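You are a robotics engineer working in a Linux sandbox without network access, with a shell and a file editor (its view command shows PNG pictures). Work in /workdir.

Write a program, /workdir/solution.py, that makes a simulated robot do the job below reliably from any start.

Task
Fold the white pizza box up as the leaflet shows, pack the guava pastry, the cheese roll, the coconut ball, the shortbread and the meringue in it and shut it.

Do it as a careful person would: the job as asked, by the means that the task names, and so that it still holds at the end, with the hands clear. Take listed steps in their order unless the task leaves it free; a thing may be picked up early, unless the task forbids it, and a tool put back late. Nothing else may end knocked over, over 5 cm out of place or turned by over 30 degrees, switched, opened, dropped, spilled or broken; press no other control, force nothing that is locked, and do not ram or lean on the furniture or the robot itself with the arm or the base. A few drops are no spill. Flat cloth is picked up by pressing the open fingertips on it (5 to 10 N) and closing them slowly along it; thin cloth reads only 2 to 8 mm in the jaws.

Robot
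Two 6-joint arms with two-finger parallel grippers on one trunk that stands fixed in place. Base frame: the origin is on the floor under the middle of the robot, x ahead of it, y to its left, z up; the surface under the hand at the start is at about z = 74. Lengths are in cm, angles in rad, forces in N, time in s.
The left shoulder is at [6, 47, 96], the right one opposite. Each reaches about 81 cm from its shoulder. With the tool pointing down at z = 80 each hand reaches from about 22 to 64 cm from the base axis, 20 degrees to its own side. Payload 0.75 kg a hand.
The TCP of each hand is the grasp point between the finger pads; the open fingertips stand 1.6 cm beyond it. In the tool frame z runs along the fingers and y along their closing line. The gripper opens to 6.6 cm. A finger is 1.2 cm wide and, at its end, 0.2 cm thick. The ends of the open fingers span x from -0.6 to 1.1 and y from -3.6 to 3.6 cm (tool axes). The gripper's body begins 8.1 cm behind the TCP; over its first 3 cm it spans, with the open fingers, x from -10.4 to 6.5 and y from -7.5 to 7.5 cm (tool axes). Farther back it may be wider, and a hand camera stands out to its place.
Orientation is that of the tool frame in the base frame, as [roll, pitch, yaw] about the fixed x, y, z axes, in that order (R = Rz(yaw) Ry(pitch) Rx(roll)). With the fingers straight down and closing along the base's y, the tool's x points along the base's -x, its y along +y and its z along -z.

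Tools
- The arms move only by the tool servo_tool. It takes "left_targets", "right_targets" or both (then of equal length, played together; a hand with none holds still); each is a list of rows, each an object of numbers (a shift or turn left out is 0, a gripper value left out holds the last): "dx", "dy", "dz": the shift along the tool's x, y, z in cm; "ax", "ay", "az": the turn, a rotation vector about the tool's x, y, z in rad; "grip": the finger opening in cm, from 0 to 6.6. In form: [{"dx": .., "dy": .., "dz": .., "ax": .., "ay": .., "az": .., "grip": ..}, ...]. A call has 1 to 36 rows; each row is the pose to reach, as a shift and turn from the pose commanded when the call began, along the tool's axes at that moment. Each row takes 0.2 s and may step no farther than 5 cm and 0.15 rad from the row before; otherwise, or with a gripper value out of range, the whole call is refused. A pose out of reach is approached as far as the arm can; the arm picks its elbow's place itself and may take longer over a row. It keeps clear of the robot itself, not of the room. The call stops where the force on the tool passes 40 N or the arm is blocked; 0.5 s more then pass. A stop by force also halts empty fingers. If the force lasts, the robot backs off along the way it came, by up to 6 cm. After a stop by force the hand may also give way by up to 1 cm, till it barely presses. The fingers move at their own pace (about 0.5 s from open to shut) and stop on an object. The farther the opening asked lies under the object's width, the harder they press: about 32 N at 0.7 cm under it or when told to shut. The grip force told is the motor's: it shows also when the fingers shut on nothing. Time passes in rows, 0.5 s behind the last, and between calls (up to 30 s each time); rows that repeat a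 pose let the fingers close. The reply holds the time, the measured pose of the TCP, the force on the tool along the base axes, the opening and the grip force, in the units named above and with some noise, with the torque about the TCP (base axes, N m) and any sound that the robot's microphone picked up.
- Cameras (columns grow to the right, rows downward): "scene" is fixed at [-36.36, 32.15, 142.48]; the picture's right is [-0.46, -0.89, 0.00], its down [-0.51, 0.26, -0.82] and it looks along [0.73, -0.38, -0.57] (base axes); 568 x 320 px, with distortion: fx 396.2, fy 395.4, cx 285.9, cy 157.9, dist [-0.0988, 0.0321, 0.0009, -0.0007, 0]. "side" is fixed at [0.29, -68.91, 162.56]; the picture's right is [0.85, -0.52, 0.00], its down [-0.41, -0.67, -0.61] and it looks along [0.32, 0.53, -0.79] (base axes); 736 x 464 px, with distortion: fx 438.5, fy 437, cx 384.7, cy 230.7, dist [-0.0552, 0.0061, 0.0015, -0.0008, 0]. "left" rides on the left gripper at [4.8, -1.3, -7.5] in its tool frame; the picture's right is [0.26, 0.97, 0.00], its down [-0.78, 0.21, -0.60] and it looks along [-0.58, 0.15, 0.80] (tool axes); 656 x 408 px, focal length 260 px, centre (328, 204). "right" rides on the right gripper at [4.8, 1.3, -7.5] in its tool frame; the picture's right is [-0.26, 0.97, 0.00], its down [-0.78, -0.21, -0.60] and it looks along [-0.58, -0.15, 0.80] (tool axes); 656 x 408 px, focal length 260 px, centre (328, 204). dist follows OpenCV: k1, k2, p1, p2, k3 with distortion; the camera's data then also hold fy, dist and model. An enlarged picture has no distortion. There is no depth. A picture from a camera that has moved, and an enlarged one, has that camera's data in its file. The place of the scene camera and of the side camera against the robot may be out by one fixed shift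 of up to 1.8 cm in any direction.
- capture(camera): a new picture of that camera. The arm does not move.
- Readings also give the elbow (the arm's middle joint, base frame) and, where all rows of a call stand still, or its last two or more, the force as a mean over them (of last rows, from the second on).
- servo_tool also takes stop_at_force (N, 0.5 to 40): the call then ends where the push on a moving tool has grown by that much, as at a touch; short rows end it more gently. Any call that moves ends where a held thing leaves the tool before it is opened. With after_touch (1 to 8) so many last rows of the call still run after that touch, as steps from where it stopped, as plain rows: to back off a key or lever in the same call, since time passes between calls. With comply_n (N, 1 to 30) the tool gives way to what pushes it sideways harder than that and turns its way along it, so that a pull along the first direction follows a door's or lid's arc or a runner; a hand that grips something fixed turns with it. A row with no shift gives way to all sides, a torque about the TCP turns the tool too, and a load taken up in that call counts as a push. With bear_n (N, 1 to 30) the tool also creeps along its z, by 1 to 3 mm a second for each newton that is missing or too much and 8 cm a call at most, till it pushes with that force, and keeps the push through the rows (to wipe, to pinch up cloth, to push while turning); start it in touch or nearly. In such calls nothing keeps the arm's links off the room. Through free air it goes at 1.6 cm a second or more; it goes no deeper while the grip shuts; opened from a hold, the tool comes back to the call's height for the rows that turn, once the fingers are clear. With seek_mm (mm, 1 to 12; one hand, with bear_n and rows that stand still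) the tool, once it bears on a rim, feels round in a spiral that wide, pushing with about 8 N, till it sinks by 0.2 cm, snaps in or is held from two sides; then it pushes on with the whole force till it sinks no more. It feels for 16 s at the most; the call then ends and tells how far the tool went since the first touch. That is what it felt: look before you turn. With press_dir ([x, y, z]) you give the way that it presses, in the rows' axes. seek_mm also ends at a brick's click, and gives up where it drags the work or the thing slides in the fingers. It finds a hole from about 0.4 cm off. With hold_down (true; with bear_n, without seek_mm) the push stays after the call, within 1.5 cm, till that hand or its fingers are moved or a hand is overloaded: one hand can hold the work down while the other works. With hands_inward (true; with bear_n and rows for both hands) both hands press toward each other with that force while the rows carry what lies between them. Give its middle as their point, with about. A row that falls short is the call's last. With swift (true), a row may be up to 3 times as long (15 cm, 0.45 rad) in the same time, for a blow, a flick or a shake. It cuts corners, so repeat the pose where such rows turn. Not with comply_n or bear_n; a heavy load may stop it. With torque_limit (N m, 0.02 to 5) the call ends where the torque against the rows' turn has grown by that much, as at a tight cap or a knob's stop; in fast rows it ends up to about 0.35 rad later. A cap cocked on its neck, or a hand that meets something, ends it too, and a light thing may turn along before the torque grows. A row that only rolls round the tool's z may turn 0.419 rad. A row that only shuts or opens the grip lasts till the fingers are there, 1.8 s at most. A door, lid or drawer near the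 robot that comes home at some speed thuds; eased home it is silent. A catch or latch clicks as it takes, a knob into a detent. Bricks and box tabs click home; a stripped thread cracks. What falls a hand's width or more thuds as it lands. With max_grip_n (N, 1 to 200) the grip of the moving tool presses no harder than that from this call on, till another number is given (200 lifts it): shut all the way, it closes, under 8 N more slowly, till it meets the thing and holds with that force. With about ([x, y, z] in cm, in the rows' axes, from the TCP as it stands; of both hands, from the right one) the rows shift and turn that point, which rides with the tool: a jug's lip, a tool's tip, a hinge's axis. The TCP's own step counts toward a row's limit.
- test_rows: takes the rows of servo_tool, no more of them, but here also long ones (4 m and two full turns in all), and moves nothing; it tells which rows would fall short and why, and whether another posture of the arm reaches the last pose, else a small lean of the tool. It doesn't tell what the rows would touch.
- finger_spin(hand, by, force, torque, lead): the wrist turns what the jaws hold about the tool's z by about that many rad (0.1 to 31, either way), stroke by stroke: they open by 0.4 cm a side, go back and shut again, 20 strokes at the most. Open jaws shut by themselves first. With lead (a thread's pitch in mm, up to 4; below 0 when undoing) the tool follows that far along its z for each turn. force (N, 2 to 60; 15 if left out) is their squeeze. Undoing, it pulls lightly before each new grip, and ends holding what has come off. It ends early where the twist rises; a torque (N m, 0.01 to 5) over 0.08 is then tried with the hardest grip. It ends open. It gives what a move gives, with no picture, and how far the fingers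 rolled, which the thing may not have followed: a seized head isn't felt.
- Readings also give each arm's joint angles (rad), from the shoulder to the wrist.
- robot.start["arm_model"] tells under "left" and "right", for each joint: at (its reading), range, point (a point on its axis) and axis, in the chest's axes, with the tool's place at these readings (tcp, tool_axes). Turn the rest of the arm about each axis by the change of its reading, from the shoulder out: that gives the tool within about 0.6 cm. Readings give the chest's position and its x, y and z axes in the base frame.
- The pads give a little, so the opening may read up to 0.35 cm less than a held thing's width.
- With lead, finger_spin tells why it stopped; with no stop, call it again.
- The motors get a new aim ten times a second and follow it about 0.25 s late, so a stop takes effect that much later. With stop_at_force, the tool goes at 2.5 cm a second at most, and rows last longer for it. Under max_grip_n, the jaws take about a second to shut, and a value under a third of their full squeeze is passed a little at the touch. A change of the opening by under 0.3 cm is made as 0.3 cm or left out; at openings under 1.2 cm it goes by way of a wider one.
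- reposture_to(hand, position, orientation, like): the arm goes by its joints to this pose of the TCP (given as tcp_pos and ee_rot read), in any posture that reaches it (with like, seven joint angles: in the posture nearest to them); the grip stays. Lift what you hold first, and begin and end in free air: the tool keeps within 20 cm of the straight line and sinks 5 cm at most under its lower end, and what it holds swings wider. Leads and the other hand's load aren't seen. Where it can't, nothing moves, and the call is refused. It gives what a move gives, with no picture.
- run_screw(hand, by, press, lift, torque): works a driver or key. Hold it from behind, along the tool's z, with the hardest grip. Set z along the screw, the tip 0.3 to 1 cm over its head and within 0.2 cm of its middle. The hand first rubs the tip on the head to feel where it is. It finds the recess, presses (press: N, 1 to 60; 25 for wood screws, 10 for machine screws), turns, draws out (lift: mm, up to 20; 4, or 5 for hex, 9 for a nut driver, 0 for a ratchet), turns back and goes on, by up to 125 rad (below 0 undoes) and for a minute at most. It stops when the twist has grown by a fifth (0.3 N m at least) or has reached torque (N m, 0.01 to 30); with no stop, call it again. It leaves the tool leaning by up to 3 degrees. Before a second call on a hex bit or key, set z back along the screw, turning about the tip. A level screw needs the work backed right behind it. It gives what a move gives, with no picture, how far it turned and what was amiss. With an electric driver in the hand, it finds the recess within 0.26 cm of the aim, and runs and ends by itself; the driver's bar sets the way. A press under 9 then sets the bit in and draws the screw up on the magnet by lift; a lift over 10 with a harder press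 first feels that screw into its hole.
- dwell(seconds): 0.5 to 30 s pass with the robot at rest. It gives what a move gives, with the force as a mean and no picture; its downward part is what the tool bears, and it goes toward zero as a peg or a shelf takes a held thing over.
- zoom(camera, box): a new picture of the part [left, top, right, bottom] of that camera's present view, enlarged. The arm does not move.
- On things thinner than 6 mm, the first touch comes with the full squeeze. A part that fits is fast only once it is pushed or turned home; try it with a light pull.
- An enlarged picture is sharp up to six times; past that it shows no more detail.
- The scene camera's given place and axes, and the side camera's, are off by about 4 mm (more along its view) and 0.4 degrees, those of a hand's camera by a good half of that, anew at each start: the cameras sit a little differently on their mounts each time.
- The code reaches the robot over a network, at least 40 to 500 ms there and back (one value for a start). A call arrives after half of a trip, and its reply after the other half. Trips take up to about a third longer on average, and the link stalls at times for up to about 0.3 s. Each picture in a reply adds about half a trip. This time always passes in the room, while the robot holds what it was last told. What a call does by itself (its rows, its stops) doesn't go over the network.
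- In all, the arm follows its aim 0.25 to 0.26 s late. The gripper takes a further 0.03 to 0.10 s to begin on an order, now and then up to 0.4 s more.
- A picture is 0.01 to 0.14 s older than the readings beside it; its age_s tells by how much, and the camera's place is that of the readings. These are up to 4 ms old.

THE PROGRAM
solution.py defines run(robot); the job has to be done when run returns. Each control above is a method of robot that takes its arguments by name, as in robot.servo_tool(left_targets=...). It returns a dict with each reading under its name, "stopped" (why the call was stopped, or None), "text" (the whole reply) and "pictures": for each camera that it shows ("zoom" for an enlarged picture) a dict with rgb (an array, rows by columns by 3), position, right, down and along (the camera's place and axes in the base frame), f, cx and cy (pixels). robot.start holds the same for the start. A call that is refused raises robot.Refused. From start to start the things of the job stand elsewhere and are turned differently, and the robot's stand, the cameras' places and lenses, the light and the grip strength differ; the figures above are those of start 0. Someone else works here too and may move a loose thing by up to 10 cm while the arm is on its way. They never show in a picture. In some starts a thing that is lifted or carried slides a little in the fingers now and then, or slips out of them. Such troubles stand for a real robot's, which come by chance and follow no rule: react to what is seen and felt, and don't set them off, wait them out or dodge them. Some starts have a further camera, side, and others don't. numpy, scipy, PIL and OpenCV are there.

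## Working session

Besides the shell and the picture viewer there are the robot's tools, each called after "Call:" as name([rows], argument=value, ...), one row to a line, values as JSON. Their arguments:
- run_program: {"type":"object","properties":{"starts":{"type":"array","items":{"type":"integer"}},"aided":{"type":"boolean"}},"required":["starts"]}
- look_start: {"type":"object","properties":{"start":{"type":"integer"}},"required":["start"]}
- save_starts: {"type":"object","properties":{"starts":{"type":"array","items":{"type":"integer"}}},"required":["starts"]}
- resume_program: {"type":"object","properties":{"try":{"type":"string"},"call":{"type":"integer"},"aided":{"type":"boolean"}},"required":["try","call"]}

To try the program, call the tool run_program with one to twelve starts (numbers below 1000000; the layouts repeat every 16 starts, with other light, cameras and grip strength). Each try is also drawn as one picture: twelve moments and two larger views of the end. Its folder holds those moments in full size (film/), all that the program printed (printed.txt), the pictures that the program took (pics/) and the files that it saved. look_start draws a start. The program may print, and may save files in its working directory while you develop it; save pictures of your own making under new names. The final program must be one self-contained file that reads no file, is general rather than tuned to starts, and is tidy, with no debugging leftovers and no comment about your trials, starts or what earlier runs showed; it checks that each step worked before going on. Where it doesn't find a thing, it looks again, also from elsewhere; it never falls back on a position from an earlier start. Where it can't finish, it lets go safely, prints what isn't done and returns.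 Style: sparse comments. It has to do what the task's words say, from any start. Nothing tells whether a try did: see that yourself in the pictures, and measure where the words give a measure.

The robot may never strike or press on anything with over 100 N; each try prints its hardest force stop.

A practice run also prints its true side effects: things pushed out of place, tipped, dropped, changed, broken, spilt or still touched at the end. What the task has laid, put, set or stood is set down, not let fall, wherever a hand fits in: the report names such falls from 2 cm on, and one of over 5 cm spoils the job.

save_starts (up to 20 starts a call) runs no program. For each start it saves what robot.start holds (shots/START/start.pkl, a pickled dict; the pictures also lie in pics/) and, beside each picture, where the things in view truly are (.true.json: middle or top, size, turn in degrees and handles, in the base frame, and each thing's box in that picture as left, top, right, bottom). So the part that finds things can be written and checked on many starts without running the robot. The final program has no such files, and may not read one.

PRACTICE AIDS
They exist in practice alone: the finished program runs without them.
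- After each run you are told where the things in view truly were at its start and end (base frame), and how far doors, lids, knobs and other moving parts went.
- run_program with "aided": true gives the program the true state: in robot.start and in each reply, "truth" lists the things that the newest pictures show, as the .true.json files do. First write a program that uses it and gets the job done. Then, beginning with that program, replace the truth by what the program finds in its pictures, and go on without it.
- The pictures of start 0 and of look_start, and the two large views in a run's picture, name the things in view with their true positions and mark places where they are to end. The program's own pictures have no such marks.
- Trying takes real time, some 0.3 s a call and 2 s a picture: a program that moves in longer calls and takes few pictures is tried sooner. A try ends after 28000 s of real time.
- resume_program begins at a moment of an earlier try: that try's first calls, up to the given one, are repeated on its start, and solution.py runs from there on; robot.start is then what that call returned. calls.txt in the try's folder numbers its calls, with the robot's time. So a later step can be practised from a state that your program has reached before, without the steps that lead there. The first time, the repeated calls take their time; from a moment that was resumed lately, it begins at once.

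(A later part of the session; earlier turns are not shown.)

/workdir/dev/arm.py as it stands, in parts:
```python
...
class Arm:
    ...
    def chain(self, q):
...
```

Call:
run_program(starts=[11,6,10,15], aided=true)

```text
start 11: the program ran to its end; ended at 121 s after 68 calls; force stops 0; side effects: none; picture: runs/030_start11/film.png
truly, at the start (base frame, cm): white pizza box middle [42.0, -26.5, 74.1], turned 168.0 degrees; guava pastry middle [40.4, 18.2, 75.4], turned -109.0 degrees; white pizza box inside top [42.0, -26.6, 74.3], turned 168.0 degrees; cheese roll middle [37.8, 10.2, 75.5], turned -109.0 degrees; coconut ball middle [48.4, 14.8, 75.8], turned -114.0 degrees; shortbread middle [47.8, 5.9, 75.3], turned -114.0 degrees; meringue middle [56.3, 11.3, 75.9], turned -112.0 degrees; white pizza box right front ear middle [31.2, -11.8, 74.1], turned to -0.0 degrees (shut 90.0, open 0.0); white pizza box right side middle [28.7, -23.8, 74.1], turned to 0.0 degrees (shut 90.0, open 0.0); white pizza box front wall middle [44.5, -14.6, 74.1], turned to -0.0 degrees (shut 90.0, open 0.0); white pizza box wall top middle [45.0, -12.0, 74.1], turned to -0.0 degrees (shut 90.0, open 0.0); white pizza box inner wall middle [45.5, -9.3, 74.1], turned to 0.0 degrees (shut 90.0, open 0.0); baking sheet middle [46.7, 10.9, 74.4], turned -113.0 degrees; white pizza box right back ear middle [26.3, -35.5, 74.1], turned to 0.0 degrees (shut 90.0, open 0.0); white pizza box back wall middle [39.6, -38.3, 74.1], turned to -0.0 degrees (shut 90.0, open 0.0); white pizza box left front ear middle [57.8, -17.2, 74.1], turned to -0.0 degrees (shut 90.0, open 0.0)
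truly, at the end (base frame, cm): white pizza box middle [41.9, -28.6, 74.1], turned 169.0 degrees; guava pastry middle [40.4, 18.2, 75.4], turned -109.0 degrees; white pizza box inside top [41.9, -28.8, 74.3], turned 169.0 degrees; cheese roll middle [37.8, 10.2, 75.5], turned -109.0 degrees; coconut ball middle [48.4, 14.8, 75.8], turned -114.0 degrees; shortbread middle [47.8, 5.9, 75.3], turned -114.0 degrees; meringue middle [56.3, 11.3, 75.9], turned -112.0 degrees; white pizza box left side middle [55.3, -31.1, 74.2], turned to 0.2 degrees (shut 90.0, open 0.0); white pizza box back wall middle [39.7, -40.5, 74.1], turned to -0.0 degrees (shut 90.0, open 0.0); white pizza box front wall middle [44.2, -16.7, 74.2], turned to 0.0 degrees (shut 90.0, open 0.0); white pizza box wall top middle [44.7, -14.1, 74.3], turned to 20.2 degrees (shut 90.0, open 0.0); white pizza box left back ear middle [53.0, -42.9, 74.2], turned to 0.2 degrees (shut 90.0, open 0.0); white pizza box left front ear middle [57.5, -19.1, 74.2], turned to 0.1 degrees (shut 90.0, open 0.0); white pizza box right side middle [28.6, -26.1, 74.2], turned to 0.2 degrees (shut 90.0, open 0.0); white pizza box inner wall middle [45.1, -11.6, 75.2], turned to 0.3 degrees (shut 90.0, open 0.0); white pizza box right back ear middle [26.4, -37.9, 74.2], turned to 0.2 degrees (shut 90.0, open 0.0)
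truly, parts that move: white pizza box right front ear turns from 90 (shut) to 0 (open) degrees: -0 at the start, -0 to 0.1 on the way, 0.1 at the end; white pizza box right side turns from 90 (shut) to 0 (open) degrees: 0 at the start, 0 to 0.3 on the way, 0.2 at the end; white pizza box front wall turns from 90 (shut) to 0 (open) degrees: -0 at the start, -0.1 to 0.2 on the way, 0 at the end; white pizza box wall top turns from 90 (shut) to 0 (open) degrees: -0 at the start, -0 to 46.2 on the way, 20.2 at the end; white pizza box inner wall turns from 90 (shut) to 0 (open) degrees: 0 at the start, 0 to 14 on the way, 0.3 at the end; white pizza box right back ear turns from 90 (shut) to 0 (open) degrees: 0 at the start, 0 to 0.2 on the way, 0.2 at the end; white pizza box back wall turns from 90 (shut) to 0 (open) degrees: -0 at the start, -0.1 to 0.1 on the way, -0 at the end; white pizza box left front ear turns from 90 (shut) to 0 (open) degrees: -0 at the start, -0 to 0.1 on the way, 0.1 at the end

start 6: the program ran to its end; ended at 100 s after 42 calls; force stops 0; side effects: none; picture: runs/030_start6/film.png
truly, at the start (base frame, cm): white pizza box middle [39.6, -26.8, 74.1], turned -178.0 degrees; guava pastry middle [58.7, 1.4, 75.4], turned 97.0 degrees; white pizza box inside top [39.6, -27.0, 74.3], turned -178.0 degrees; cheese roll middle [57.5, 9.8, 75.5], turned 97.0 degrees; coconut ball middle [50.1, 1.1, 75.8], turned 92.0 degrees; shortbread middle [46.7, 9.3, 75.3], turned 92.0 degrees; meringue middle [41.4, 0.7, 75.9], turned 94.0 degrees; white pizza box back wall middle [40.1, -38.9, 74.1], turned to -0.0 degrees (shut 90.0, open 0.0); white pizza box left side middle [53.2, -26.2, 74.1], turned to 0.0 degrees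 (shut 90.0, open 0.0); white pizza box left back ear middle [53.7, -38.2, 74.1], turned to 0.0 degrees (shut 90.0, open 0.0); white pizza box right side middle [26.1, -27.4, 74.1], turned to 0.0 degrees (shut 90.0, open 0.0); white pizza box right back ear middle [26.6, -39.4, 74.1], turned to 0.0 degrees (shut 90.0, open 0.0); white pizza box front wall middle [39.1, -14.7, 74.1], turned to -0.0 degrees (shut 90.0, open 0.0); white pizza box lid middle [40.6, -50.4, 74.1], turned to 0.0 degrees (shut 90.0, open 0.0); white pizza box wall top middle [39.0, -12.0, 74.1], turned to -0.0 degrees (shut 90.0, open 0.0); white pizza box left front ear middle [52.7, -14.0, 74.1], turned to -0.0 degrees (shut 90.0, open 0.0)
truly, at the end (base frame, cm): white pizza box middle [39.0, -26.8, 74.2], turned -177.0 degrees; guava pastry middle [58.7, 1.4, 75.4], turned 97.0 degrees; white pizza box inside top [39.0, -27.0, 74.3], turned -177.0 degrees; cheese roll middle [57.5, 9.8, 75.5], turned 97.0 degrees; coconut ball middle [50.1, 1.1, 75.8], turned 92.0 degrees; shortbread middle [46.7, 9.3, 75.3], turned 92.0 degrees; meringue middle [41.4, 0.7, 75.9], turned 94.0 degrees; white pizza box right side middle [25.5, -27.5, 74.2], turned to 0.0 degrees (shut 90.0, open 0.0); white pizza box right back ear middle [26.1, -39.5, 74.2], turned to 0.0 degrees (shut 90.0, open 0.0); white pizza box right front ear middle [24.9, -15.3, 74.2], turned to 0.0 degrees (shut 90.0, open 0.0); white pizza box back wall middle [39.6, -38.9, 74.2], turned to -0.0 degrees (shut 90.0, open 0.0); baking sheet middle [49.9, 5.3, 74.4], turned 92.0 degrees; white pizza box front wall middle [38.4, -14.8, 74.2], turned to 0.1 degrees (shut 90.0, open 0.0); white pizza box inner wall middle [38.1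, -9.4, 74.2], turned to -0.0 degrees (shut 90.0, open 0.0); white pizza box wall top middle [38.3, -12.0, 74.2], turned to -0.0 degrees (shut 90.0, open 0.0); white pizza box left side middle [52.6, -26.1, 74.2], turned to 0.2 degrees (shut 90.0, open 0.0)
truly, parts that move: white pizza box back wall turns from 90 (shut) to 0 (open) degrees: -0 at the start, -0.1 to 0.1 on the way, -0 at the end; white pizza box left side turns from 90 (shut) to 0 (open) degrees: 0 at the start, 0 to 0.3 on the way, 0.2 at the end; white pizza box left back ear turns from 90 (shut) to 0 (open) degrees: 0 at the start, 0 to 0.3 on the way, 0.3 at the end; white pizza box right side turns from 90 (shut) to 0 (open) degrees: 0 at the start, 0 to 0 on the way, 0 at the end; white pizza box right back ear turns from 90 (shut) to 0 (open) degrees: 0 at the start, 0 to 0 on the way, 0 at the end; white pizza box front wall turns from 90 (shut) to 0 (open) degrees: -0 at the start, -0 to 0.1 on the way, 0.1 at the end; white pizza box lid turns from 90 (shut) to 0 (open) degrees: 0 at the start, 0 to 0.1 on the way, 0 at the end; white pizza box wall top turns from 90 (shut) to 0 (open) degrees: -0 at the start, -0 to -0 on the way, -0 at the end

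start 10: the program ran to its end; ended at 151 s after 70 calls; force stops 0; side effects: none; picture: runs/030_start10/film.png
truly, at the start (base frame, cm): white pizza box middle [42.1, -28.5, 74.1], turned 168.0 degrees; guava pastry middle [54.7, 20.2, 75.4], turned 166.0 degrees; white pizza box inside top [42.0, -28.7, 74.3], turned 168.0 degrees; cheese roll middle [46.4, 22.0, 75.5], turned 166.0 degrees; coconut ball middle [52.0, 11.9, 75.8], turned 161.0 degrees; shortbread middle [43.1, 11.6, 75.3], turned 161.0 degrees; meringue middle [49.3, 3.6, 75.9], turned 163.0 degrees; white pizza box right front ear middle [31.2, -13.8, 74.1], turned to -0.0 degrees (shut 90.0, open 0.0); white pizza box wall top middle [45.0, -14.0, 74.1], turned to -0.0 degrees (shut 90.0, open 0.0); white pizza box front wall middle [44.5, -16.7, 74.1], turned to -0.0 degrees (shut 90.0, open 0.0); white pizza box inner wall middle [45.6, -11.4, 74.1], turned to 0.0 degrees (shut 90.0, open 0.0); white pizza box right side middle [28.8, -25.8, 74.1], turned to 0.0 degrees (shut 90.0, open 0.0); cage roof middle [48.0, 78.0, 78.3], turned -90.0 degrees; white pizza box left front ear middle [57.8, -19.2, 74.1], turned to -0.0 degrees (shut 90.0, open 0.0); white pizza box right back ear middle [26.4, -37.6, 74.1], turned to 0.0 degrees (shut 90.0, open 0.0); white pizza box back wall middle [39.6, -40.3, 74.1], turned to -0.0 degrees (shut 90.0, open 0.0)
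truly, at the end (base frame, cm): white pizza box middle [41.2, -28.8, 74.1], turned 169.0 degrees; guava pastry middle [54.7, 20.2, 75.4], turned 166.0 degrees; white pizza box inside top [41.2, -29.0, 74.3], turned 169.0 degrees; cheese roll middle [46.4, 22.0, 75.5], turned 166.0 degrees; coconut ball middle [52.0, 11.9, 75.8], turned 161.0 degrees; shortbread middle [43.1, 11.6, 75.3], turned 161.0 degrees; meringue middle [49.3, 3.6, 75.9], turned 163.0 degrees; white pizza box left side middle [54.5, -31.4, 74.2], turned to 0.2 degrees (shut 90.0, open 0.0); white pizza box back wall middle [38.9, -40.7, 74.1], turned to 0.0 degrees (shut 90.0, open 0.0); white pizza box front wall middle [43.6, -17.0, 74.2], turned to 0.0 degrees (shut 90.0, open 0.0); white pizza box wall top middle [44.1, -14.3, 74.2], turned to 0.7 degrees (shut 90.0, open 0.0); white pizza box left back ear middle [52.2, -43.2, 74.2], turned to 0.3 degrees (shut 90.0, open 0.0); white pizza box left front ear middle [56.9, -19.4, 74.2], turned to 0.1 degrees (shut 90.0, open 0.0); white pizza box right side middle [27.9, -26.2, 74.2], turned to 0.2 degrees (shut 90.0, open 0.0); white pizza box inner wall middle [44.6, -11.6, 74.2], turned to -0.0 degrees (shut 90.0, open 0.0); white pizza box right back ear middle [25.6, -38.0, 74.2], turned to 0.3 degrees (shut 90.0, open 0.0)
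truly, parts that move: white pizza box right front ear turns from 90 (shut) to 0 (open) degrees: -0 at the start, -0 to 0.1 on the way, 0.1 at the end; white pizza box wall top turns from 90 (shut) to 0 (open) degrees: -0 at the start, -0 to 0.8 on the way, 0.7 at the end; white pizza box front wall turns from 90 (shut) to 0 (open) degrees: -0 at the start, -0.1 to 0.1 on the way, 0 at the end; white pizza box inner wall turns from 90 (shut) to 0 (open) degrees: 0 at the start, 0 to 0 on the way, -0 at the end; white pizza box right side turns from 90 (shut) to 0 (open) degrees: 0 at the start, 0 to 0.2 on the way, 0.2 at the end; white pizza box left front ear turns from 90 (shut) to 0 (open) degrees: -0 at the start, -0 to 0.1 on the way, 0.1 at the end; white pizza box right back ear turns from 90 (shut) to 0 (open) degrees: 0 at the start, 0 to 0.3 on the way, 0.3 at the end; white pizza box back wall turns from 90 (shut) to 0 (open) degrees: -0 at the start, -0.1 to 0.1 on the way, 0 at the end

start 15: the program ran to its end; ended at 55 s after 28 calls; force stops 0; side effects: none; picture: runs/030_start15/film.png
truly, at the start (base frame, cm): white pizza box middle [44.9, -23.0, 74.1], turned 173.0 degrees; guava pastry middle [44.2, 19.0, 75.4], turned -54.0 degrees; white pizza box inside top [44.9, -23.2, 74.3], turned 173.0 degrees; cheese roll middle [49.3, 12.3, 75.5], turned -54.0 degrees; coconut ball middle [51.6, 23.6, 75.8], turned -59.0 degrees; shortbread middle [58.6, 18.0, 75.3], turned -60.0 degrees; meringue middle [59.0, 28.1, 75.9], turned -57.0 degrees; white pizza box right front ear middle [33.0, -9.1, 74.1], turned to -0.0 degrees (shut 90.0, open 0.0); white pizza box wall top middle [46.8, -8.3, 74.1], turned to -0.0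 degrees (shut 90.0, open 0.0); white pizza box front wall middle [46.4, -11.1, 74.1], turned to -0.0 degrees (shut 90.0, open 0.0); white pizza box right side middle [31.4, -21.3, 74.1], turned to 0.0 degrees (shut 90.0, open 0.0); white pizza box inner wall middle [47.1, -5.7, 74.1], turned to 0.0 degrees (shut 90.0, open 0.0); baking sheet middle [53.8, 20.0, 74.4], turned -59.0 degrees; white pizza box right back ear middle [29.9, -33.2, 74.1], turned to 0.0 degrees (shut 90.0, open 0.0); white pizza box left front ear middle [59.9, -12.6, 74.1], turned to -0.0 degrees (shut 90.0, open 0.0); white pizza box back wall middle [43.3, -35.0, 74.1], turned to -0.0 degrees (shut 90.0, open 0.0)
truly, at the end (base frame, cm): white pizza box middle [44.8, -22.8, 74.2], turned 173.0 degrees; guava pastry middle [44.2, 19.0, 75.4], turned -54.0 degrees; white pizza box inside top [44.8, -23.0, 74.3], turned 173.0 degrees; cheese roll middle [49.3, 12.3, 75.5], turned -54.0 degrees; coconut ball middle [51.6, 23.6, 75.8], turned -59.0 degrees; shortbread middle [58.6, 18.0, 75.3], turned -60.0 degrees; meringue middle [59.0, 28.1, 75.9], turned -57.0 degrees; white pizza box inner wall middle [46.9, -5.4, 74.2], turned to -0.0 degrees (shut 90.0, open 0.0); white pizza box wall top middle [46.6, -8.1, 74.2], turned to -0.0 degrees (shut 90.0, open 0.0); white pizza box front wall middle [46.3, -10.8, 74.2], turned to 0.1 degrees (shut 90.0, open 0.0); white pizza box left front ear middle [59.7, -12.3, 74.2], turned to 0.1 degrees (shut 90.0, open 0.0); white pizza box right front ear middle [32.8, -9.0, 74.2], turned to 0.0 degrees (shut 90.0, open 0.0); white pizza box left side middle [58.3, -24.4, 74.2], turned to 0.2 degrees (shut 90.0, open 0.0); white pizza box right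 side middle [31.3, -21.1, 74.2], turned to 0.0 degrees (shut 90.0, open 0.0); baking sheet middle [53.8, 20.0, 74.4], turned -59.0 degrees; white pizza box back wall middle [43.4, -34.8, 74.2], turned to -0.1 degrees (shut 90.0, open 0.0)
truly, parts that move: white pizza box right front ear turns from 90 (shut) to 0 (open) degrees: -0 at the start, -0 to -0 on the way, 0 at the end; white pizza box wall top turns from 90 (shut) to 0 (open) degrees: -0 at the start, -0 to -0 on the way, -0 at the end; white pizza box front wall turns from 90 (shut) to 0 (open) degrees: -0 at the start, -0 to 0.1 on the way, 0.1 at the end; white pizza box right side turns from 90 (shut) to 0 (open) degrees: 0 at the start, 0 to 0 on the way, 0 at the end; white pizza box inner wall turns from 90 (shut) to 0 (open) degrees: 0 at the start, 0 to 0 on the way, -0 at the end; white pizza box right back ear turns from 90 (shut) to 0 (open) degrees: 0 at the start, 0 to 0 on the way, 0 at the end; white pizza box left front ear turns from 90 (shut) to 0 (open) degrees: -0 at the start, -0 to 0.1 on the way, 0.1 at the end; white pizza box back wall turns from 90 (shut) to 0 (open) degrees: -0 at the start, -0.1 to 0.1 on the way, -0.1 at the end
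```

```bash
cd /workdir; for s in 11 10; do sed -n '/--- side+/,$p' runs/030_start$s/log.txt | grep -v '^   ok\|^up' | cut -c1-170; done; for s in 6 15; do tail -12 runs/030_start$s/log.txt | cut -c1-170; done
```

```text
--- side+
press d1.2 N4 P22 i4 #15 t30 r (9.9 0.2 0.2) (16.5 0.2 0.0) e(-0.1 0.2 -0.0) F(1 1 27) w6.59/0 box(42.0 -26.5 -12.0 0.0 0.0) 
close     #16 t31 r (9.8 0.2 0.2) (15.9 0.3 0.0) e(-0.1 0.3 -0.0) F(9 2 21) w6.08/9 box(42.0 -26.5 -12.0 0.0 0.0) 
tilt      #17 t33 r (10.0 0.2 0.3) (12.7 0.2 1.4) e(-1.3 0.2 -0.7) F(-2 -1 20) w2.95/0 box(42.2 -26.5 -11.0 0.0 0.0) 
--- wing+
press d1.5 N5 P22 i4 #22 t42 r (9.0 -24.9 0.3) (15.2 -24.9 0.1) e(-0.1 0.1 0.0) F(-0 -1 25) w6.12/0 box(41.6 -26.4 -11.0 0.1 0.0) 
close     #23 t42 r (9.0 -24.9 0.3) (14.6 -24.9 0.1) e(-0.1 0.1 0.0) F(6 -2 23) w5.58/7 box(41.6 -26.4 -11.0 0.1 0.0) 
tilt      #24 t45 r (9.1 -25.1 0.4) (11.7 -25.1 1.4) e(-1.2 -0.1 -0.6) F(-1 -3 18) w2.81/0 box(41.7 -26.4 -11.0 0.1 0.0) 
--- inner
press d0.7 N6 P22 i4 #29 t55 r (0.4 19.9 -0.1) (0.3 13.4 0.2) e(0.4 -0.4 -0.1) F(2 -2 24) w6.55/0 box(41.5 -26.3 -11.0 0.1 0.0) 
close     #30 t56 r (0.3 19.7 -0.1) (0.3 13.4 0.2) e(0.3 -0.2 -0.1) F(6 12 15) w6.30/5 box(41.5 -26.3 -11.0 0.1 0.0) 
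tilt      #31 t58 r (0.3 18.9 2.7) (0.3 13.3 0.3) e(0.3 -0.5 -0.2) F(5 9 14) w6.08/6 box(41.5 -26.3 -11.0 0.1 0.0) inner=14 top=19
tilt      #32 t62 r (0.3 17.1 4.4) (0.3 13.3 0.3) e(0.3 -0.5 -0.2) F(4 5 18) w5.58/5 box(41.5 -26.4 -11.0 0.1 0.0) inner=14 top=46
--- flap
press d1.5 N4 P22 i4 #37 t74 r (-0.1 -30.9 0.3) (-0.1 -37.1 -0.0) e(-0.1 0.4 -0.0) F(-1 3 29) w6.26/0 box(41.3 -26.7 -11.0 0.1 0.0) 
close     #38 t75 r (-0.1 -30.9 0.3) (-0.1 -37.1 0.0) e(-0.1 0.1 -0.0) F(-0 -7 31) w6.23/6 box(41.3 -26.8 -11.0 0.1 0.0) 
tilt      #39 t77 r (-0.2 -31.1 0.3) (-0.1 -34.1 1.6) e(-0.1 1.5 -0.6) F(-3 4 17) w3.24/0 box(41.3 -26.9 -11.0 0.1 0.0) 
--- side-
press d1.2 N7 P22 i4 #44 t87 r (-16.5 -0.1 -0.0) (-9.9 -0.1 0.2) e(0.1 -0.1 -0.1) F(2 1 21) w6.59/0 box(41.4 -26.7 -11.0 0.0 0.0) top=20
close     #45 t88 r (-15.9 -0.2 -0.0) (-9.9 -0.2 0.2) e(0.1 -0.2 -0.1) F(-8 -5 21) w5.98/6 box(41.4 -26.7 -11.0 0.0 0.0) top=20
tilt      #46 t91 r (-13.6 -0.5 1.7) (-10.5 -0.5 0.3) e(0.6 -0.5 -0.5) F(-2 -2 7) w3.35/0 box(40.8 -26.8 -10.0 0.0 0.0) top=20
--- wing-
shifted   #52 t103 r (2.8 3.4 6.7) (2.8 -3.1 6.7) e(-0.2 0.2 -0.1) F(-1 0 -4) w6.59/0 box(41.9 -28.6 -11.0 0.0 0.0) top=20
shifted   #57 t109 r (2.8 3.5 6.7) (2.8 -3.1 6.7) e(-0.2 0.2 -0.1) F(-1 -1 -4) w6.59/0 box(41.9 -28.6 -11.0 0.0 0.0) top=20
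shifted   #62 t115 r (3.0 3.4 6.8) (3.0 -3.2 6.8) e(-0.0 0.1 0.1) F(-1 0 -4) w6.59/0 box(41.9 -28.6 -11.0 0.0 0.0) top=20
shifted   #67 t121 r (2.9 3.4 6.7) (3.0 -3.2 6.7) e(-0.0 0.1 -0.0) F(0 -1 -4) w6.59/0 box(41.9 -28.6 -11.0 0.0 0.0) top=20
no room
end 08:19:20 220 cpu 7
--- side+
press d1.2 N5 P22 i4 #15 t34 r (9.7 0.2 0.1) (16.3 0.3 -0.2) e(-0.3 0.2 -0.2) F(4 3 27) w6.60/0 box(42.1 -28.5 -12.0 0.0 0.0) 
close     #16 t36 r (9.7 0.2 0.2) (15.9 0.3 -0.0) e(-0.2 0.2 -0.1) F(11 3 19) w6.24/6 box(42.1 -28.5 -12.0 0.0 0.0) 
tilt      #17 t39 r (10.0 0.3 0.3) (13.1 0.3 1.6) e(-1.2 0.3 -0.7) F(1 0 20) w3.42/0 box(42.3 -28.6 -11.0 0.0 0.0) 
   NO r #19 n65 s0.69 u0 at(42.0 -28.7 -10.8) off(0.2 -0.2 0.2) side+=28!0
   NO r #19 n62 s0.69 u0 at(42.0 -28.7 -10.8) off(0.2 -0.2 0.2) side+=28!0
--- wing+
press d1.5 N6 P22 i4 #24 t58 r (9.0 -24.7 0.1) (15.2 -24.7 -0.1) e(-0.1 0.3 -0.1) F(-1 1 25) w6.16/0 box(41.8 -28.5 -11.0 0.1 0.0) 
close     #25 t59 r (9.0 -24.7 0.1) (14.7 -24.7 -0.1) e(-0.1 0.3 -0.2) F(8 0 24) w5.68/13 box(41.8 -28.5 -11.0 0.1 0.0) 
tilt      #26 t62 r (9.2 -24.6 0.2) (11.9 -24.7 1.3) e(-1.1 0.3 -0.8) F(-4 -1 24) w2.92/0 box(41.9 -28.5 -11.0 0.1 0.0) 
--- inner
press d0.7 N4 P22 i4 #31 t74 r (0.3 20.2 -0.0) (0.3 13.7 0.2) e(0.3 -0.1 -0.1) F(-1 -3 23) w6.54/0 box(41.8 -28.5 -11.0 0.1 0.0) 
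close     #32 t75 r (0.3 19.7 -0.0) (0.2 13.7 0.2) e(0.3 -0.1 -0.1) F(3 8 16) w6.02/3 box(41.8 -28.5 -11.0 0.1 0.0) 
--- flap
press d1.5 N7 P22 i4 #37 t86 r (-0.0 -30.8 0.2) (-0.0 -37.1 -0.1) e(-0.0 0.4 -0.1) F(-2 1 26) w6.28/0 box(41.7 -28.6 -11.0 0.1 0.0) 
close     #38 t87 r (-0.0 -30.9 0.2) (-0.0 -36.9 -0.1) e(-0.0 0.2 -0.1) F(1 -7 26) w6.04/9 box(41.7 -28.6 -11.0 0.1 0.0) 
tilt      #39 t90 r (-0.0 -31.0 0.3) (-0.0 -34.3 1.7) e(-0.0 1.3 -0.6) F(2 -1 14) w3.58/0 box(41.7 -28.8 -11.0 0.1 0.0) flap=4
   NO r #41 n40 s0.67 u0 at(41.7 -28.3 -10.8) off(-0.1 0.1 0.2) top=4 inner=5 flap=21!4 wing+=22!0
--- side-
press d1.2 N3 P22 i4 #46 t108 r (-16.6 -0.1 0.1) (-10.0 -0.1 0.3) e(-0.0 -0.1 0.0) F(0 -2 22) w6.58/1 box(41.8 -28.4 -11.0 0.0 0.0) 
close     #47 t110 r (-15.8 -0.1 0.1) (-10.0 -0.1 0.2) e(0.1 -0.1 -0.0) F(-10 -5 23) w5.86/6 box(41.8 -28.4 -11.0 0.0 0.0) 
tilt      #48 t113 r (-13.5 -0.3 1.6) (-10.6 -0.3 0.4) e(0.5 -0.3 -0.5) F(-1 -0 8) w3.12/0 box(41.3 -28.4 -11.0 0.0 0.0) 
--- wing-
shifted   #54 t127 r (3.0 3.3 6.7) (3.0 -3.3 6.7) e(0.0 0.0 -0.1) F(-1 -1 -4) w6.60/0 box(41.4 -28.8 -11.0 0.0 0.0) 
shifted   #59 t135 r (3.1 3.3 6.8) (3.0 -3.3 6.8) e(0.0 -0.0 0.0) F(-1 -0 -3) w6.60/0 box(41.2 -28.8 -11.0 0.0 0.0) 
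shifted   #64 t143 r (3.1 3.1 6.7) (3.1 -3.5 6.7) e(0.1 -0.2 -0.1) F(-1 -1 -3) w6.60/0 box(41.2 -28.8 -11.0 0.0 0.0) 
shifted   #69 t151 r (3.1 3.3 6.8) (3.1 -3.3 6.8) e(0.1 -0.0 0.0) F(-0 -0 -4) w6.60/0 box(41.2 -28.8 -11.0 0.0 0.0) 
no room
end 08:19:56 255 cpu 12
Traceback (most recent call last):
  File "/workdir/dev/tracing.py", line 21, in guard
    try: f()
         ~^^
  File "solution.py", line 15, in go
    g.stand_over('right',lambda:g.stance(n)(1.2,0,WIDE,lift=7)[0])
    ~~~~~~~~~~~~^^^^^^^^^^^^^^^^^^^^^^^^^^^^^^^^^^^^^^^^^^^^^^^^^^
  File "/workdir/dev/hands.py", line 131, in stand_over
    raise Unfinished('the box does not stay in its place')
hands.Unfinished: the box does not stay in its place

end 08:18:17 159 cpu 14
    ~~~~~~~~^^^^^^^^^^^^^^^^^^^^^^^^^^^^^^^^^^^^^^^^^^^^^^^^^^^^^^^^^^^^
  File "/workdir/dev/hands.py", line 54, in hop
    if self.travel(side, before + after + [T], opening):
       ~~~~~~~~~~~^^^^^^^^^^^^^^^^^^^^^^^^^^^^^^^^^^^^^
  File "/workdir/dev/rig.py", line 270, in travel
    ok = self.move(side, self.route(side, poses, opening), speed, 0.125)
                         ~~~~~~~~~~^^^^^^^^^^^^^^^^^^^^^^
  File "/workdir/dev/rig.py", line 261, in route
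    raise OutOfReach(f'{side} hand: {T[:3, 3].round(1)}')
rig.OutOfReach: right hand: [ 45.5  -4.  103. ]

end 08:17:10 90 cpu 5
```

```bash
cd /workdir; for s in 11 13 8; do sed -n '/--- side+/,/--- fear+/p' runs/029_start$s/log.txt | grep -v '^   ok\|^   NO\|^done' | cut -c1-150 | sed 's/ 0\.[01] 0\.0)/)/'; done | head -100
```

```text
--- side+
press     #15 t30 r (9.4 0.1 0.2) (15.8 0.1 -0.0) e(0.6 0.1 -0.0) F(16 5 21) w6.44/0 box(41.9 -26.5 -11.0) 
close     #16 t31 r (9.2 0.1 0.2) (15.5 0.0 -0.0) e(0.4 0.0 -0.0) F(11 4 15) w6.30/13 box(41.6 -26.5 -11.0) 
tilt      #17 t33 r (8.3 0.0 0.3) (13.8 -0.0 2.3) e(-0.1 0.0 -0.1) F(12 3 17) w5.94/12 box(40.6 -26.2 -12.0) side+=29
tilt      #18 t34 r (8.2 0.1 0.3) (10.7 0.1 3.0) e(-0.5 0.1 -0.7) F(4 2 18) w3.67/0 box(40.5 -26.2 -12.0) side+=8
up        #19 t38 r (8.1 0.0 6.8) (14.7 0.1 6.7) e(-0.2 0.0 -0.6) F(-0 0 -4) w6.59/0 box(40.2 -26.3 -11.0) side+=8
press     #21 t40 r (9.6 0.1 0.2) (16.1 0.1 0.1) e(-0.2 0.1 -0.1) F(5 -0 22) w6.52/0 box(40.2 -26.3 -11.0) side+=8
close     #22 t42 r (9.6 0.1 0.2) (15.8 0.0 0.1) e(-0.0 0.1 -0.0) F(7 3 16) w6.19/11 box(40.2 -26.3 -11.0) side+=9
tilt      #23 t43 r (9.2 0.1 0.3) (14.2 0.0 2.1) e(-0.4 0.0 -0.2) F(9 3 16) w5.26/8 box(39.0 -26.0 -11.0) side+=32
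tilt      #24 t45 r (9.3 -0.0 0.4) (12.3 -0.1 3.6) e(0.0 -0.1 -0.1) F(8 3 18) w4.43/8 box(38.3 -25.8 -12.0) side+=55
up        #25 t49 r (9.1 -0.0 7.0) (15.7 -0.0 7.0) e(-0.2 -0.0 -0.3) F(-1 0 -4) w6.59/0 box(37.9 -26.0 -11.0) side+=23
press     #27 t52 r (9.3 0.0 0.2) (15.9 0.0 0.1) e(-0.1 0.0 -0.1) F(4 -2 21) w6.52/0 box(37.8 -26.0 -11.0) side+=23
close     #28 t53 r (9.3 0.0 0.2) (15.4 0.0 0.1) e(-0.0 0.0 -0.0) F(10 3 13) w6.05/8 box(37.8 -26.0 -11.0) side+=24
tilt      #29 t55 r (9.5 -0.0 0.3) (14.4 -0.0 2.1) e(-0.2 -0.0 -0.2) F(8 4 10) w5.22/6 box(37.7 -26.0 -11.0) side+=53
tilt      #30 t57 r (9.6 -0.2 0.4) (12.2 -0.2 3.3) e(0.1 -0.2 -0.3) F(6 2 15) w3.96/9 box(36.3 -25.7 -12.0) side+=73
up        #31 t60 r (9.5 0.1 7.3) (16.1 0.1 7.3) e(0.1) F(1 1 -4) w6.59/0 box(35.8 -25.7 -11.0 0.0 0.0) side+=31
press     #33 t63 r (9.0 0.0 0.2) (15.6 0.0 0.1) e(-0.1 0.0 -0.1) F(6 1 23) w6.55/0 box(35.8 -25.7 -11.0) side+=31
close     #34 t64 r (9.0 0.0 0.3) (15.0 -0.0 0.1) e(-0.0 0.0 -0.0) F(8 3 13) w5.98/9 box(35.8 -25.7 -11.0) side+=31
tilt      #35 t66 r (9.3 -0.2 0.3) (13.3 -0.2 1.7) e(-0.4 -0.2 -0.3) F(5 3 10) w4.25/3 box(34.8 -25.7 -11.0) side+=59
tilt      #36 t68 r (9.0 -0.3 0.4) (11.4 -0.3 3.0) e(0.0 -0.3 -0.1) F(4 -1 18) w3.53/8 box(33.8 -25.3 -12.0) side+=84
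up        #37 t72 r (9.0 -0.1 7.3) (15.6 -0.0 7.3) e(-0.0 -0.0 0.1) F(-1 0 -4) w6.59/0 box(33.5 -25.4 -12.0) side+=40
sweep 2.6 140 #39 t79 r (8.7 -0.1 0.5) (9.7 -0.1 1.7) e(0.0) F(0 -1 3) w1.51/2 box(33.4 -25.4 -12.0 0.0 0.0) side+=136 fear+=-4 bear+=-4 stopp
up        #40 t81 r (7.3 0.1 5.2) (11.5 -0.1 10.3) e(0.2 0.1 0.2) F(3 4 -6) w6.59/0 box(32.2 -25.0 -12.0 4.2 5.0) side+=70 back=-2
--- side-
shifted   #48 t99 r (7.7 -3.0 7.1) (14.3 -2.9 7.0) e(-0.5 0.1 -0.8) F(-0 -0 -4) w6.59/0 box(41.3 -28.8 1.0) side+=71
press     #52 t104 r (-15.5 0.1 -0.1) (-8.9 0.1 0.2) e(-0.1 0.1 -0.0) F(-8 -4 22) w6.59/0 box(41.7 -28.9 1.0) side+=70
close     #53 t105 r (-15.4 0.1 -0.0) (-8.9 0.1 0.2) e(-0.2 0.1 -0.0) F(-8 -4 24) w6.55/14 box(41.7 -28.9 1.0) side+=70
tilt      #54 t107 r (-14.7 0.1 2.5) (-8.9 0.1 0.3) e(-0.6 0.1 -0.0) F(-14 -0 24) w6.26/13 box(41.8 -28.9 1.0) side-=32 side+=70
tilt      #55 t109 r (-12.4 0.2 4.5) (-8.9 0.2 0.4) e(-0.6 0.2 -0.0) F(-10 -1 23) w5.40/7 box(41.8 -28.9 1.0) side-=70 side+=70
up        #56 t112 r (-14.9 0.2 7.4) (-8.3 0.3 7.4) e(-0.0 0.2 0.1) F(-0 -1 -5) w6.55/0 box(42.3 -28.9 1.0) side-=32 side+=70
sweep 2.2 140 #58 t119 r (-10.0 0.0 1.4) (-9.2 0.0 0.4) e(-0.3 0.0 -0.1) F(-9 -0 23) w1.26/0 box(42.4 -28.9 1.0) side-=136 fear-=-4 bear-=-4 s
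up        #59 t122 r (-15.5 -0.0 7.3) (-8.9 -0.0 7.3) e(0.0 -0.0 0.0) F(-0 -0 -5) w6.59/0 box(43.1 -28.8 0.0) side-=71 side+=70
--- fear+
--- side+
press     #15 t36 r (9.4 -0.1 0.2) (15.9 -0.2 -0.0) e(0.6 -0.1 -0.0) F(14 2 22) w6.50/0 box(28.1 -24.5 8.0) 
close     #16 t38 r (9.3 -0.1 0.3) (15.5 -0.1 0.0) e(0.4 -0.1 0.0) F(10 0 13) w6.21/13 box(27.8 -24.6 8.0) 
tilt      #17 t40 r (8.3 -0.0 0.3) (12.3 -0.1 1.6) e(-0.8 -0.1 -0.4) F(1 -0 15) w4.16/0 box(26.8 -24.5 7.0) side+=5
up        #18 t43 r (8.1 -0.1 7.1) (14.6 -0.1 7.0) e(-0.2 -0.1 -0.2) F(-1 -0 -3) w6.59/0 box(26.4 -24.6 8.0) side+=5
press     #20 t47 r (9.5 -0.1 0.3) (16.0 -0.1 0.1) e(0.7 -0.1 0.0) F(13 2 20) w6.50/0 box(26.4 -24.6 7.0) side+=5
close     #21 t49 r (9.1 -0.1 0.2) (15.5 -0.1 0.0) e(0.3 -0.1 -0.0) F(8 2 14) w6.40/14 box(26.0 -24.7 8.0) side+=5
tilt      #22 t51 r (8.3 -0.1 0.3) (13.5 -0.2 2.2) e(-0.2 -0.2 -0.2) F(7 2 13) w5.52/5 box(24.4 -24.7 7.0) side+=30
tilt      #23 t54 r (8.3 -0.1 0.4) (11.3 -0.2 3.7) e(0.0 -0.1 -0.2) F(4 3 17) w4.46/8 box(23.4 -24.8 6.0) side+=50
up        #24 t58 r (8.2 0.0 7.2) (14.8 0.0 7.2) e(-0.1 0.0 -0.0) F(-1 -0 -5) w6.59/0 box(23.3 -24.9 6.0) side+=21
shifted   #29 t72 r (2.8 3.8 6.7) (2.9 -2.7 6.6) e(-0.1 0.5 -0.1) F(-1 -1 -4) w6.59/0 box(35.4 -34.0 5.0) side+=21
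press     #33 t81 r (9.2 -0.0 0.2) (15.8 -0.1 0.0) e(-0.3 -0.0 -0.1) F(1 -1 26) w6.59/0 box(35.4 -34.0 5.0) side+=21
close     #34 t82 r (9.2 -0.0 0.3) (15.5 -0.0 0.1) e(-0.1 -0.0 -0.0) F(7 1 17) w6.21/9 box(35.4 -34.0 5.0) side+=21
tilt      #35 t84 r (9.4 -0.0 0.3) (14.6 -0.1 2.2) e(-0.3 -0.0 -0.1) F(6 0 14) w5.50/6 box(35.4 -34.0 5.0) side+=51
tilt      #36 t87 r (9.7 -0.0 0.4) (12.6 -0.0 3.6) e(0.1 -0.0 -0.2) F(8 0 16) w4.30/7 box(35.0 -34.0 4.0) side+=81
up        #37 t91 r (9.4 0.0 7.0) (16.0 0.0 7.0) e(-0.1 0.0 -0.3) F(-1 1 -4) w6.59/0 box(34.0 -34.5 6.0) side+=40
sweep 2.7 140 #39 t97 r (8.2 0.0 0.3) (10.8 -0.0 1.6) e(0.0) F(7 -0 10) w2.90/0 box(33.8 -34.5 5.0 0.0 0.0) side+=107 right hand out of reach,
up        #40 t99 r (5.0 -0.4 4.6) (11.1 -0.4 7.2) e(-1.4 -0.4 -1.5) F(-1 -1 -5) w6.59/0 box(31.3 -35.4 7.0) side+=54
 opening):
       ~~~~~~~~~~~^^^^^^^^^^^^^^^^^^^^^^^^^^^^^^^^^^^^^
  File "/workdir/dev/rig.py", line 262, in travel
    ok = self.move(side, self.route(side, poses, opening), speed, 0.125)
  File "/workdir/dev/rig.py", line 244, in move
    return self.send({side: self.plan(self.arms[side], path, speed, spin)}, **options)
           ~~~~~~~~~^^^^^^^^^^^^^^^^^^^^^^^^^^^^^^^^^^^^^^^^^^^^^^^^^^^^^^^^^^^^^^^^^^
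  File "/workdir/dev/rig.py", line 233, in send
    self.reply = self.robot.servo_tool(**targets, **options)
                 ~~~~~~~~~~~~~~~~~~~~~^^^^^^^^^^^^^^^^^^^^^^
  File "/workdir/dev/dbg.py", line 46, in call
    return f(**kw)
           ~~~~~~~~~~~~^^
Refused: row 1 steps farther than a row can; nothing moved

end 07:57:40 181 cpu 8
--- side+
shifted   #16 t36 r (2.5 3.4 6.5) (2.6 -3.2 6.4) e(-0.4 0.1 -0.3) F(-0 1 -4) w6.60/0 box(42.2 -29.3 2.0) 
press     #20 t45 r (9.2 -0.1 0.3) (15.7 -0.1 0.1) e(0.4 -0.1 0.1) F(8 -0 23) w6.56/0 box(41.9 -29.4 2.0) 
close     #21 t46 r (9.1 -0.1 0.3) (15.4 -0.1 0.1) e(0.2 -0.1 0.1) F(12 1 15) w6.33/12 box(41.6 -29.4 2.0) 
tilt      #22 t48 r (8.3 -0.1 0.3) (13.9 -0.2 2.3) e(-0.0 -0.2 -0.1) F(11 1 19) w6.01/12 box(40.8 -29.4 1.0) side+=30
tilt      #23 t51 r (8.2 -0.1 0.3) (10.8 -0.1 3.0) e(-0.5 -0.1 -0.8) F(1 -1 20) w3.78/0 box(40.8 -29.4 1.0) side+=12
up        #24 t55 r (8.2 -0.1 6.8) (14.8 -0.1 6.7) e(-0.1 -0.1 -0.5) F(-0 0 -3) w6.60/0 box(40.7 -29.4 2.0) side+=12
press     #26 t58 r (9.6 -0.1 0.3) (16.2 -0.1 0.1) e(-0.1 -0.1 -0.0) F(5 -1 24) w6.55/0 box(40.7 -29.4 2.0) side+=12
close     #27 t59 r (9.7 -0.1 0.3) (15.9 -0.1 0.2) e(0.1 -0.1 0.0) F(9 2 14) w6.22/9 box(40.7 -29.4 2.0) side+=12
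tilt      #28 t61 r (9.8 -0.2 0.3) (15.1 -0.2 2.2) e(-0.1 -0.2 -0.1) F(9 1 13) w5.59/6 box(40.5 -29.5 2.0) side+=39
tilt      #29 t63 r (9.6 -0.2 0.4) (12.6 -0.3 3.6) e(-0.2 -0.2 -0.2) F(3 -3 20) w4.40/8 box(39.0 -29.3 1.0) side+=56
up        #30 t67 r (9.6 -0.2 7.2) (16.2 -0.1 7.2) e(-0.1 -0.1 -0.1) F(-1 0 -4) w6.58/0 box(38.8 -29.4 1.0) side+=25
press     #32 t71 r (9.1 0.1 0.3) (15.6 0.1 0.1) e(-0.2 0.1 -0.0) F(-0 -2 24) w6.48/0 box(38.8 -29.4 1.0) side+=25
close     #33 t72 r (9.2 0.1 0.3) (15.4 0.1 0.2) e(-0.0) F(8 1 14) w6.19/9 box(38.8 -29.4 1.0 0.0 0.0) side+=26
tilt      #34 t74 r (9.5 0.1 0.4) (14.0 0.0 2.0) e(-0.3 0.0 -0.2) F(6 1 12) w4.86/5 box(38.2 -29.5 2.0) side+=52
tilt      #35 t76 r (9.0 -0.1 0.4) (11.7 -0.2 3.3) e(-0.3 -0.2 -0.2) F(-2 -3 24) w3.92/7 box(36.7 -29.3 0.0) side+=74
up        #36 t80 r (9.3 0.1 7.4) (15.9 0.1 7.4) e(-0.0 0.1 0.1) F(-0 0 -4) w6.60/0 box(36.7 -29.3 0.0) side+=36
sweep 2.5 140 #38 t87 r (8.5 -0.1 0.3) (9.4 -0.1 1.5) e(-0.1 -0.1 -0.1) F(4 -1 20) w1.50/1 box(36.3 -29.3 0.0) side+=136 fear+=-4 bear+=-4
up        #39 t91 r (8.7 0.2 7.3) (15.3 0.2 7.3) e(0.1 0.2 0.1) F(1 1 -4) w6.59/0 box(35.8 -29.3 -1.0) side+=71
--- side-
shifted   #45 t101 r (8.0 -3.0 7.6) (14.6 -3.0 7.6) e(-0.2 -0.0 -0.2) F(1 1 -4) w6.60/0 box(41.8 -29.5 0.0) side+=71
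press     #49 t107 r (-15.5 0.2 -0.0) (-9.1 0.3 0.2) e(-0.2 0.2 -0.0) F(-10 -2 21) w6.48/0 box(42.6 -29.5 -1.0) side+=70
close     #50 t109 r (-15.0 0.2 -0.0) (-9.1 0.3 0.2) e(-0.1 0.2 -0.0) F(-6 -1 24) w5.91/12 box(42.5 -29.5 -1.0) side+=70
tilt      #51 t111 r (-13.9 0.2 2.3) (-8.6 0.3 0.3) e(-0.3 0.3 -0.0) F(-11 1 20) w5.60/11 box(43.2 -29.5 -1.0) side-=29 side+=70
tilt      #52 t114 r (-11.2 0.2 3.1) (-8.9 0.2 0.4) e(0.0) F(4 1 3) w3.52/0 box(43.8 -29.5 0.0 0.0 0.0) side-=26 side+=70 stopped in row 6 (ri
up        #53 t116 r (-12.1 -0.1 10.5) (-7.8 -0.0 5.6) e(0.1 -0.3 -0.2) F(5 3 -4) w6.60/0 box(44.6 -29.6 -1.0) side-=26 side+=70
press     #57 t123 r (-15.9 -0.2 0.1) (-9.3 -0.3 0.2) e(-0.1 -0.2 -0.0) F(-2 -0 25) w6.55/0 box(44.6 -29.6 -1.0) side-=26 side+=70
close     #58 t124 r (-15.2 -0.2 0.1) (-9.4 -0.3 0.2) e(-0.0 -0.2 -0.0) F(-7 -3 22) w5.83/9 box(44.5 -29.6 -1.0) side-=26 side+=70
tilt      #59 t127 r (-14.4 -0.1 2.1) (-9.7 -0.1 0.3) e(-0.2 -0.1 -0.1) F(-5 0 20) w5.00/8 box(44.5 -29.6 -1.0) side-=55 side+=70
```

```bash
cd /workdir; grep -n 'out of reach' runs/029_start13/log.txt | cut -c100-400; python - <<'E'
import sys,pickle; sys.path[:0]=['/workdir/dev']
from tracing import *
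n,d=pickle.load(open('/workdir/runs/029_start13/ck_39.pkl','rb')); a=d['arms']['right']
print(a.q,a.aim,a.range.T); print(a.chain(a.q)[2], a.chain(a.q)[0])
E
sed -n 39,41p runs/029_start13/calls.txt | cut -c1-600; sed -n 38,41p runs/029_start11/calls.txt | cut -c1-400
```

```text
 -34.5 5.0 0.0 0.0) side+=107 right hand out of reach, approached as far as the arm can: row 19 (row 19: the arm can't take that pose from t
[ 0.44  0.41  2.25 -1.33  0.16 -0.03] [ 0.44  0.41  2.25 -1.33  0.16 -0.03] [[-3.05 -1.82  0.03 -3.05 -1.83 -3.05]
 [ 3.05  1.22  3.11  3.05  2.2   3.05]]
[[  6.   -47.01  91.2 ]
 [  6.   -47.01  96.01]
 [ 21.87 -39.6  121.09]
 [ 30.12 -35.74 103.27]
 [ 34.25 -33.81  94.37]
 [ 38.89 -33.43  84.98]] [[  0.18  -0.88   0.44  43.08]
 [ -0.98  -0.18   0.04 -33.08]
 [  0.05  -0.44  -0.9   76.47]
 [  0.     0.     0.     1.  ]]
39 96.9 s servo_tool
40 99.0 s servo_tool
41 99.5 s capture
38 71.9 s capture
39 78.9 s servo_tool
40 80.7 s servo_tool
41 80.7 s capture
```

```bash
cd /workdir; cut -c1-200 runs/030_start6/log.txt | head -40 | tail -32; cut -c1-200 runs/030_start15/log.txt | head -32 | tail -22
```

```text
   ok r #10 n426 s0.98 u4 at(39.9 -26.9 2.5) off(0.3 -0.1 0.5) 
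survey    #10 t22 r (7.7 14.2 16.5) (1.2 14.4 15.0) e(0.2 0.0 -0.3) F(-6 -7 0) w6.60/0 box(39.6 -26.8 2.0 0.0 0.0) 
   ok r #12 n126 s1.00 u0 at(39.9 -26.9 2.5) off(0.3 -0.1 0.5) 
survey    #12 t27 r (-1.7 9.8 9.8) (-2.0 3.2 9.8) e(0.2 -0.1 -0.2) F(6 5 -1) w6.60/0 box(39.6 -26.8 2.0 0.0 0.0) 
--- side+
   ok r #14 n104 s0.94 u0 at(40.0 -26.8 2.3) off(0.4 -0.0 0.3) 
press d1.2 N6 P22 i4 #15 t36 r (10.0 -0.0 0.2) (16.6 0.0 0.0) e(-0.0 0.0 -0.0) F(-1 0 25) w6.60/0 box(39.6 -26.8 2.0 0.0 0.0) 
close     #16 t38 r (9.9 -0.1 0.2) (15.9 -0.0 0.0) e(-0.0 -0.0 -0.0) F(9 1 21) w5.97/5 box(39.6 -26.8 2.0 0.0 0.0) 
tilt      #17 t40 r (10.1 -0.0 0.3) (12.8 -0.1 1.4) e(-1.2 -0.1 -0.7) F(-2 -1 19) w2.86/0 box(39.8 -26.8 3.0 0.0 0.0) 
up        #18 t44 r (9.7 -0.1 6.9) (16.3 -0.1 6.8) e(-0.3 -0.1 -0.4) F(-0 0 -4) w6.60/0 box(39.1 -26.9 3.0 0.0 0.0) 
   ok r #19 n82 s0.74 u1 at(39.5 -26.9 3.2) off(0.4 -0.0 0.2) side+=23!0
--- wing+
   ok r #21 n173 s0.82 u2 at(39.5 -26.9 3.2) off(0.4 0.0 0.2) side+=26!0
press d1.5 N4 P22 i4 #22 t51 r (9.1 -24.7 0.2) (15.3 -24.7 0.0) e(-0.0 0.3 -0.1) F(2 -1 23) w6.29/0 box(39.1 -26.9 3.0 0.1 0.0) 
close     #23 t52 r (9.0 -24.7 0.2) (14.6 -24.7 0.0) e(-0.1 0.3 -0.1) F(9 -1 19) w5.61/5 box(39.1 -26.9 3.0 0.1 0.0) 
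tilt      #24 t55 r (9.2 -24.7 0.3) (11.7 -24.7 1.3) e(-1.2 0.3 -0.7) F(-5 0 20) w2.65/0 box(39.3 -26.9 3.0 0.1 0.0) 
up        #25 t58 r (9.2 -24.4 7.0) (15.8 -24.4 7.0) e(0.0 0.6 -0.3) F(0 -0 -4) w6.60/0 box(39.0 -26.8 3.0 0.1 0.0) 
   ok r #26 n157 s0.75 u1 at(39.4 -26.7 3.0) off(0.4 0.1 0.0) side+=27!0 wing+=20!0
--- inner
   NO r #28 n88 s0.68 u0 at(39.4 -27.0 3.1) off(0.4 -0.2 0.1) side+=27!0 wing+=20
   NO r #28 n88 s0.68 u1 at(39.4 -27.0 3.1) off(0.4 -0.2 0.1) side+=27!0 wing+=20
   ok r #30 n220 s0.73 u0 at(39.2 -26.8 3.2) off(0.2 0.0 0.2) side+=27!0 wing+=20
   NO r #32 n91 s0.69 u0 at(39.4 -26.9 3.2) off(0.4 -0.1 0.2) side+=27!0 wing+=20
   NO r #32 n42 s0.45 u0 at(37.2 -27.0 3.1) off(-1.8 -0.2 0.1) side+=27!0 wing+=20
   ok r #34 n225 s0.73 u0 at(39.2 -26.7 3.3) off(0.2 0.1 0.3) side+=27!0 wing+=19
   NO r #36 n88 s0.67 u0 at(39.3 -26.9 3.3) off(0.3 -0.1 0.3) side+=27!0 wing+=19
   NO r #36 n39 s0.44 u0 at(37.1 -27.0 3.3) off(-1.9 -0.2 0.3) side+=27!0 wing+=19
   ok r #38 n227 s0.74 u0 at(39.1 -26.6 3.5) off(0.1 0.2 0.5) side+=27!0 wing+=19
   NO r #40 n91 s0.69 u0 at(39.3 -26.8 3.5) off(0.3 0.0 0.5) side+=26!0 wing+=19
   NO r #40 n91 s0.69 u1 at(39.2 -26.6 3.6) off(0.2 0.2 0.6) side+=26!0 wing+=19
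   ok r #42 n224 s0.73 u0 at(39.1 -26.5 3.6) off(0.1 0.3 0.6) side+=26!0 wing+=19
Traceback (most recent call last):
survey    #12 t25 r (-5.8 7.7 9.7) (-5.3 1.2 9.7) e(0.0 0.1 -0.3) F(6 5 -2) w6.60/0 box(44.9 -23.0 -7.0 0.0 0.0) 
--- side+
   ok r #14 n106 s0.95 u0 at(44.4 -20.7 -4.6) off(-0.5 2.3 2.4) 
press d1.2 N6 P22 i4 #15 t32 r (9.7 0.1 0.3) (16.3 0.1 0.1) e(-0.2 0.1 0.0) F(4 2 32) w6.60/0 box(44.9 -23.0 -7.0 0.0 0.0) 
close     #16 t32 r (9.7 0.1 0.3) (15.9 0.1 0.1) e(-0.2 0.1 0.1) F(11 2 24) w6.20/6 box(44.9 -23.0 -7.0 0.0 0.0) 
tilt      #17 t35 r (10.1 0.2 0.3) (13.1 0.2 1.6) e(-1.1 0.2 -0.6) F(-2 -3 21) w3.26/0 box(45.4 -22.9 -7.0 0.0 0.0) 
up        #18 t38 r (10.0 0.3 6.6) (16.5 0.3 6.5) e(-0.0 0.3 -0.8) F(0 1 -3) w6.58/0 box(44.9 -22.9 -7.0 0.0 0.0) 
   ok r #19 n80 s0.73 u0 at(44.3 -20.5 -4.1) off(-0.6 2.4 2.9) side+=24!0
--- wing+
   ok r #21 n168 s0.80 u2 at(44.4 -20.4 -4.0) off(-0.5 2.5 3.0) side+=26!0
press d1.5 N4 P22 i4 #22 t44 r (8.8 -25.1 0.4) (15.1 -25.1 0.2) e(-0.2 -0.1 0.1) F(1 -2 31) w6.29/0 box(44.9 -22.9 -7.0 0.1 0.0) 
close     #23 t45 r (8.9 -25.1 0.4) (14.7 -25.1 0.3) e(-0.2 -0.1 0.2) F(7 -1 23) w5.79/5 box(44.9 -22.9 -7.0 0.1 0.0) 
tilt      #24 t48 r (9.0 -25.1 0.4) (11.6 -25.1 1.4) e(-1.4 -0.1 -0.6) F(-5 -2 21) w2.75/0 box(45.0 -22.9 -7.0 0.1 0.0) 
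up        #25 t50 r (9.0 -24.9 7.0) (15.6 -24.9 7.0) e(-0.2 0.1 -0.2) F(2 -0 -4) w6.60/0 box(44.8 -22.8 -7.0 0.1 0.0) 
   ok r #26 n158 s0.75 u1 at(44.3 -20.5 -4.1) off(-0.5 2.3 2.9) side+=28!0 wing+=19!0
--- inner
   NO r #28 n91 s0.69 u0 at(44.3 -20.5 -3.8) off(-0.5 2.3 3.2) side+=28!0 wing+=19
   NO r #28 n91 s0.69 u3 at(44.1 -20.7 -3.8) off(-0.7 2.1 3.2) side+=28!0 wing+=19
e 129, in stand_over
    if self.see(side) and np.linalg.norm(gap(T, pose_of())[:3]) < 1.5:
       ~~~~~~~~^^^^^^
```

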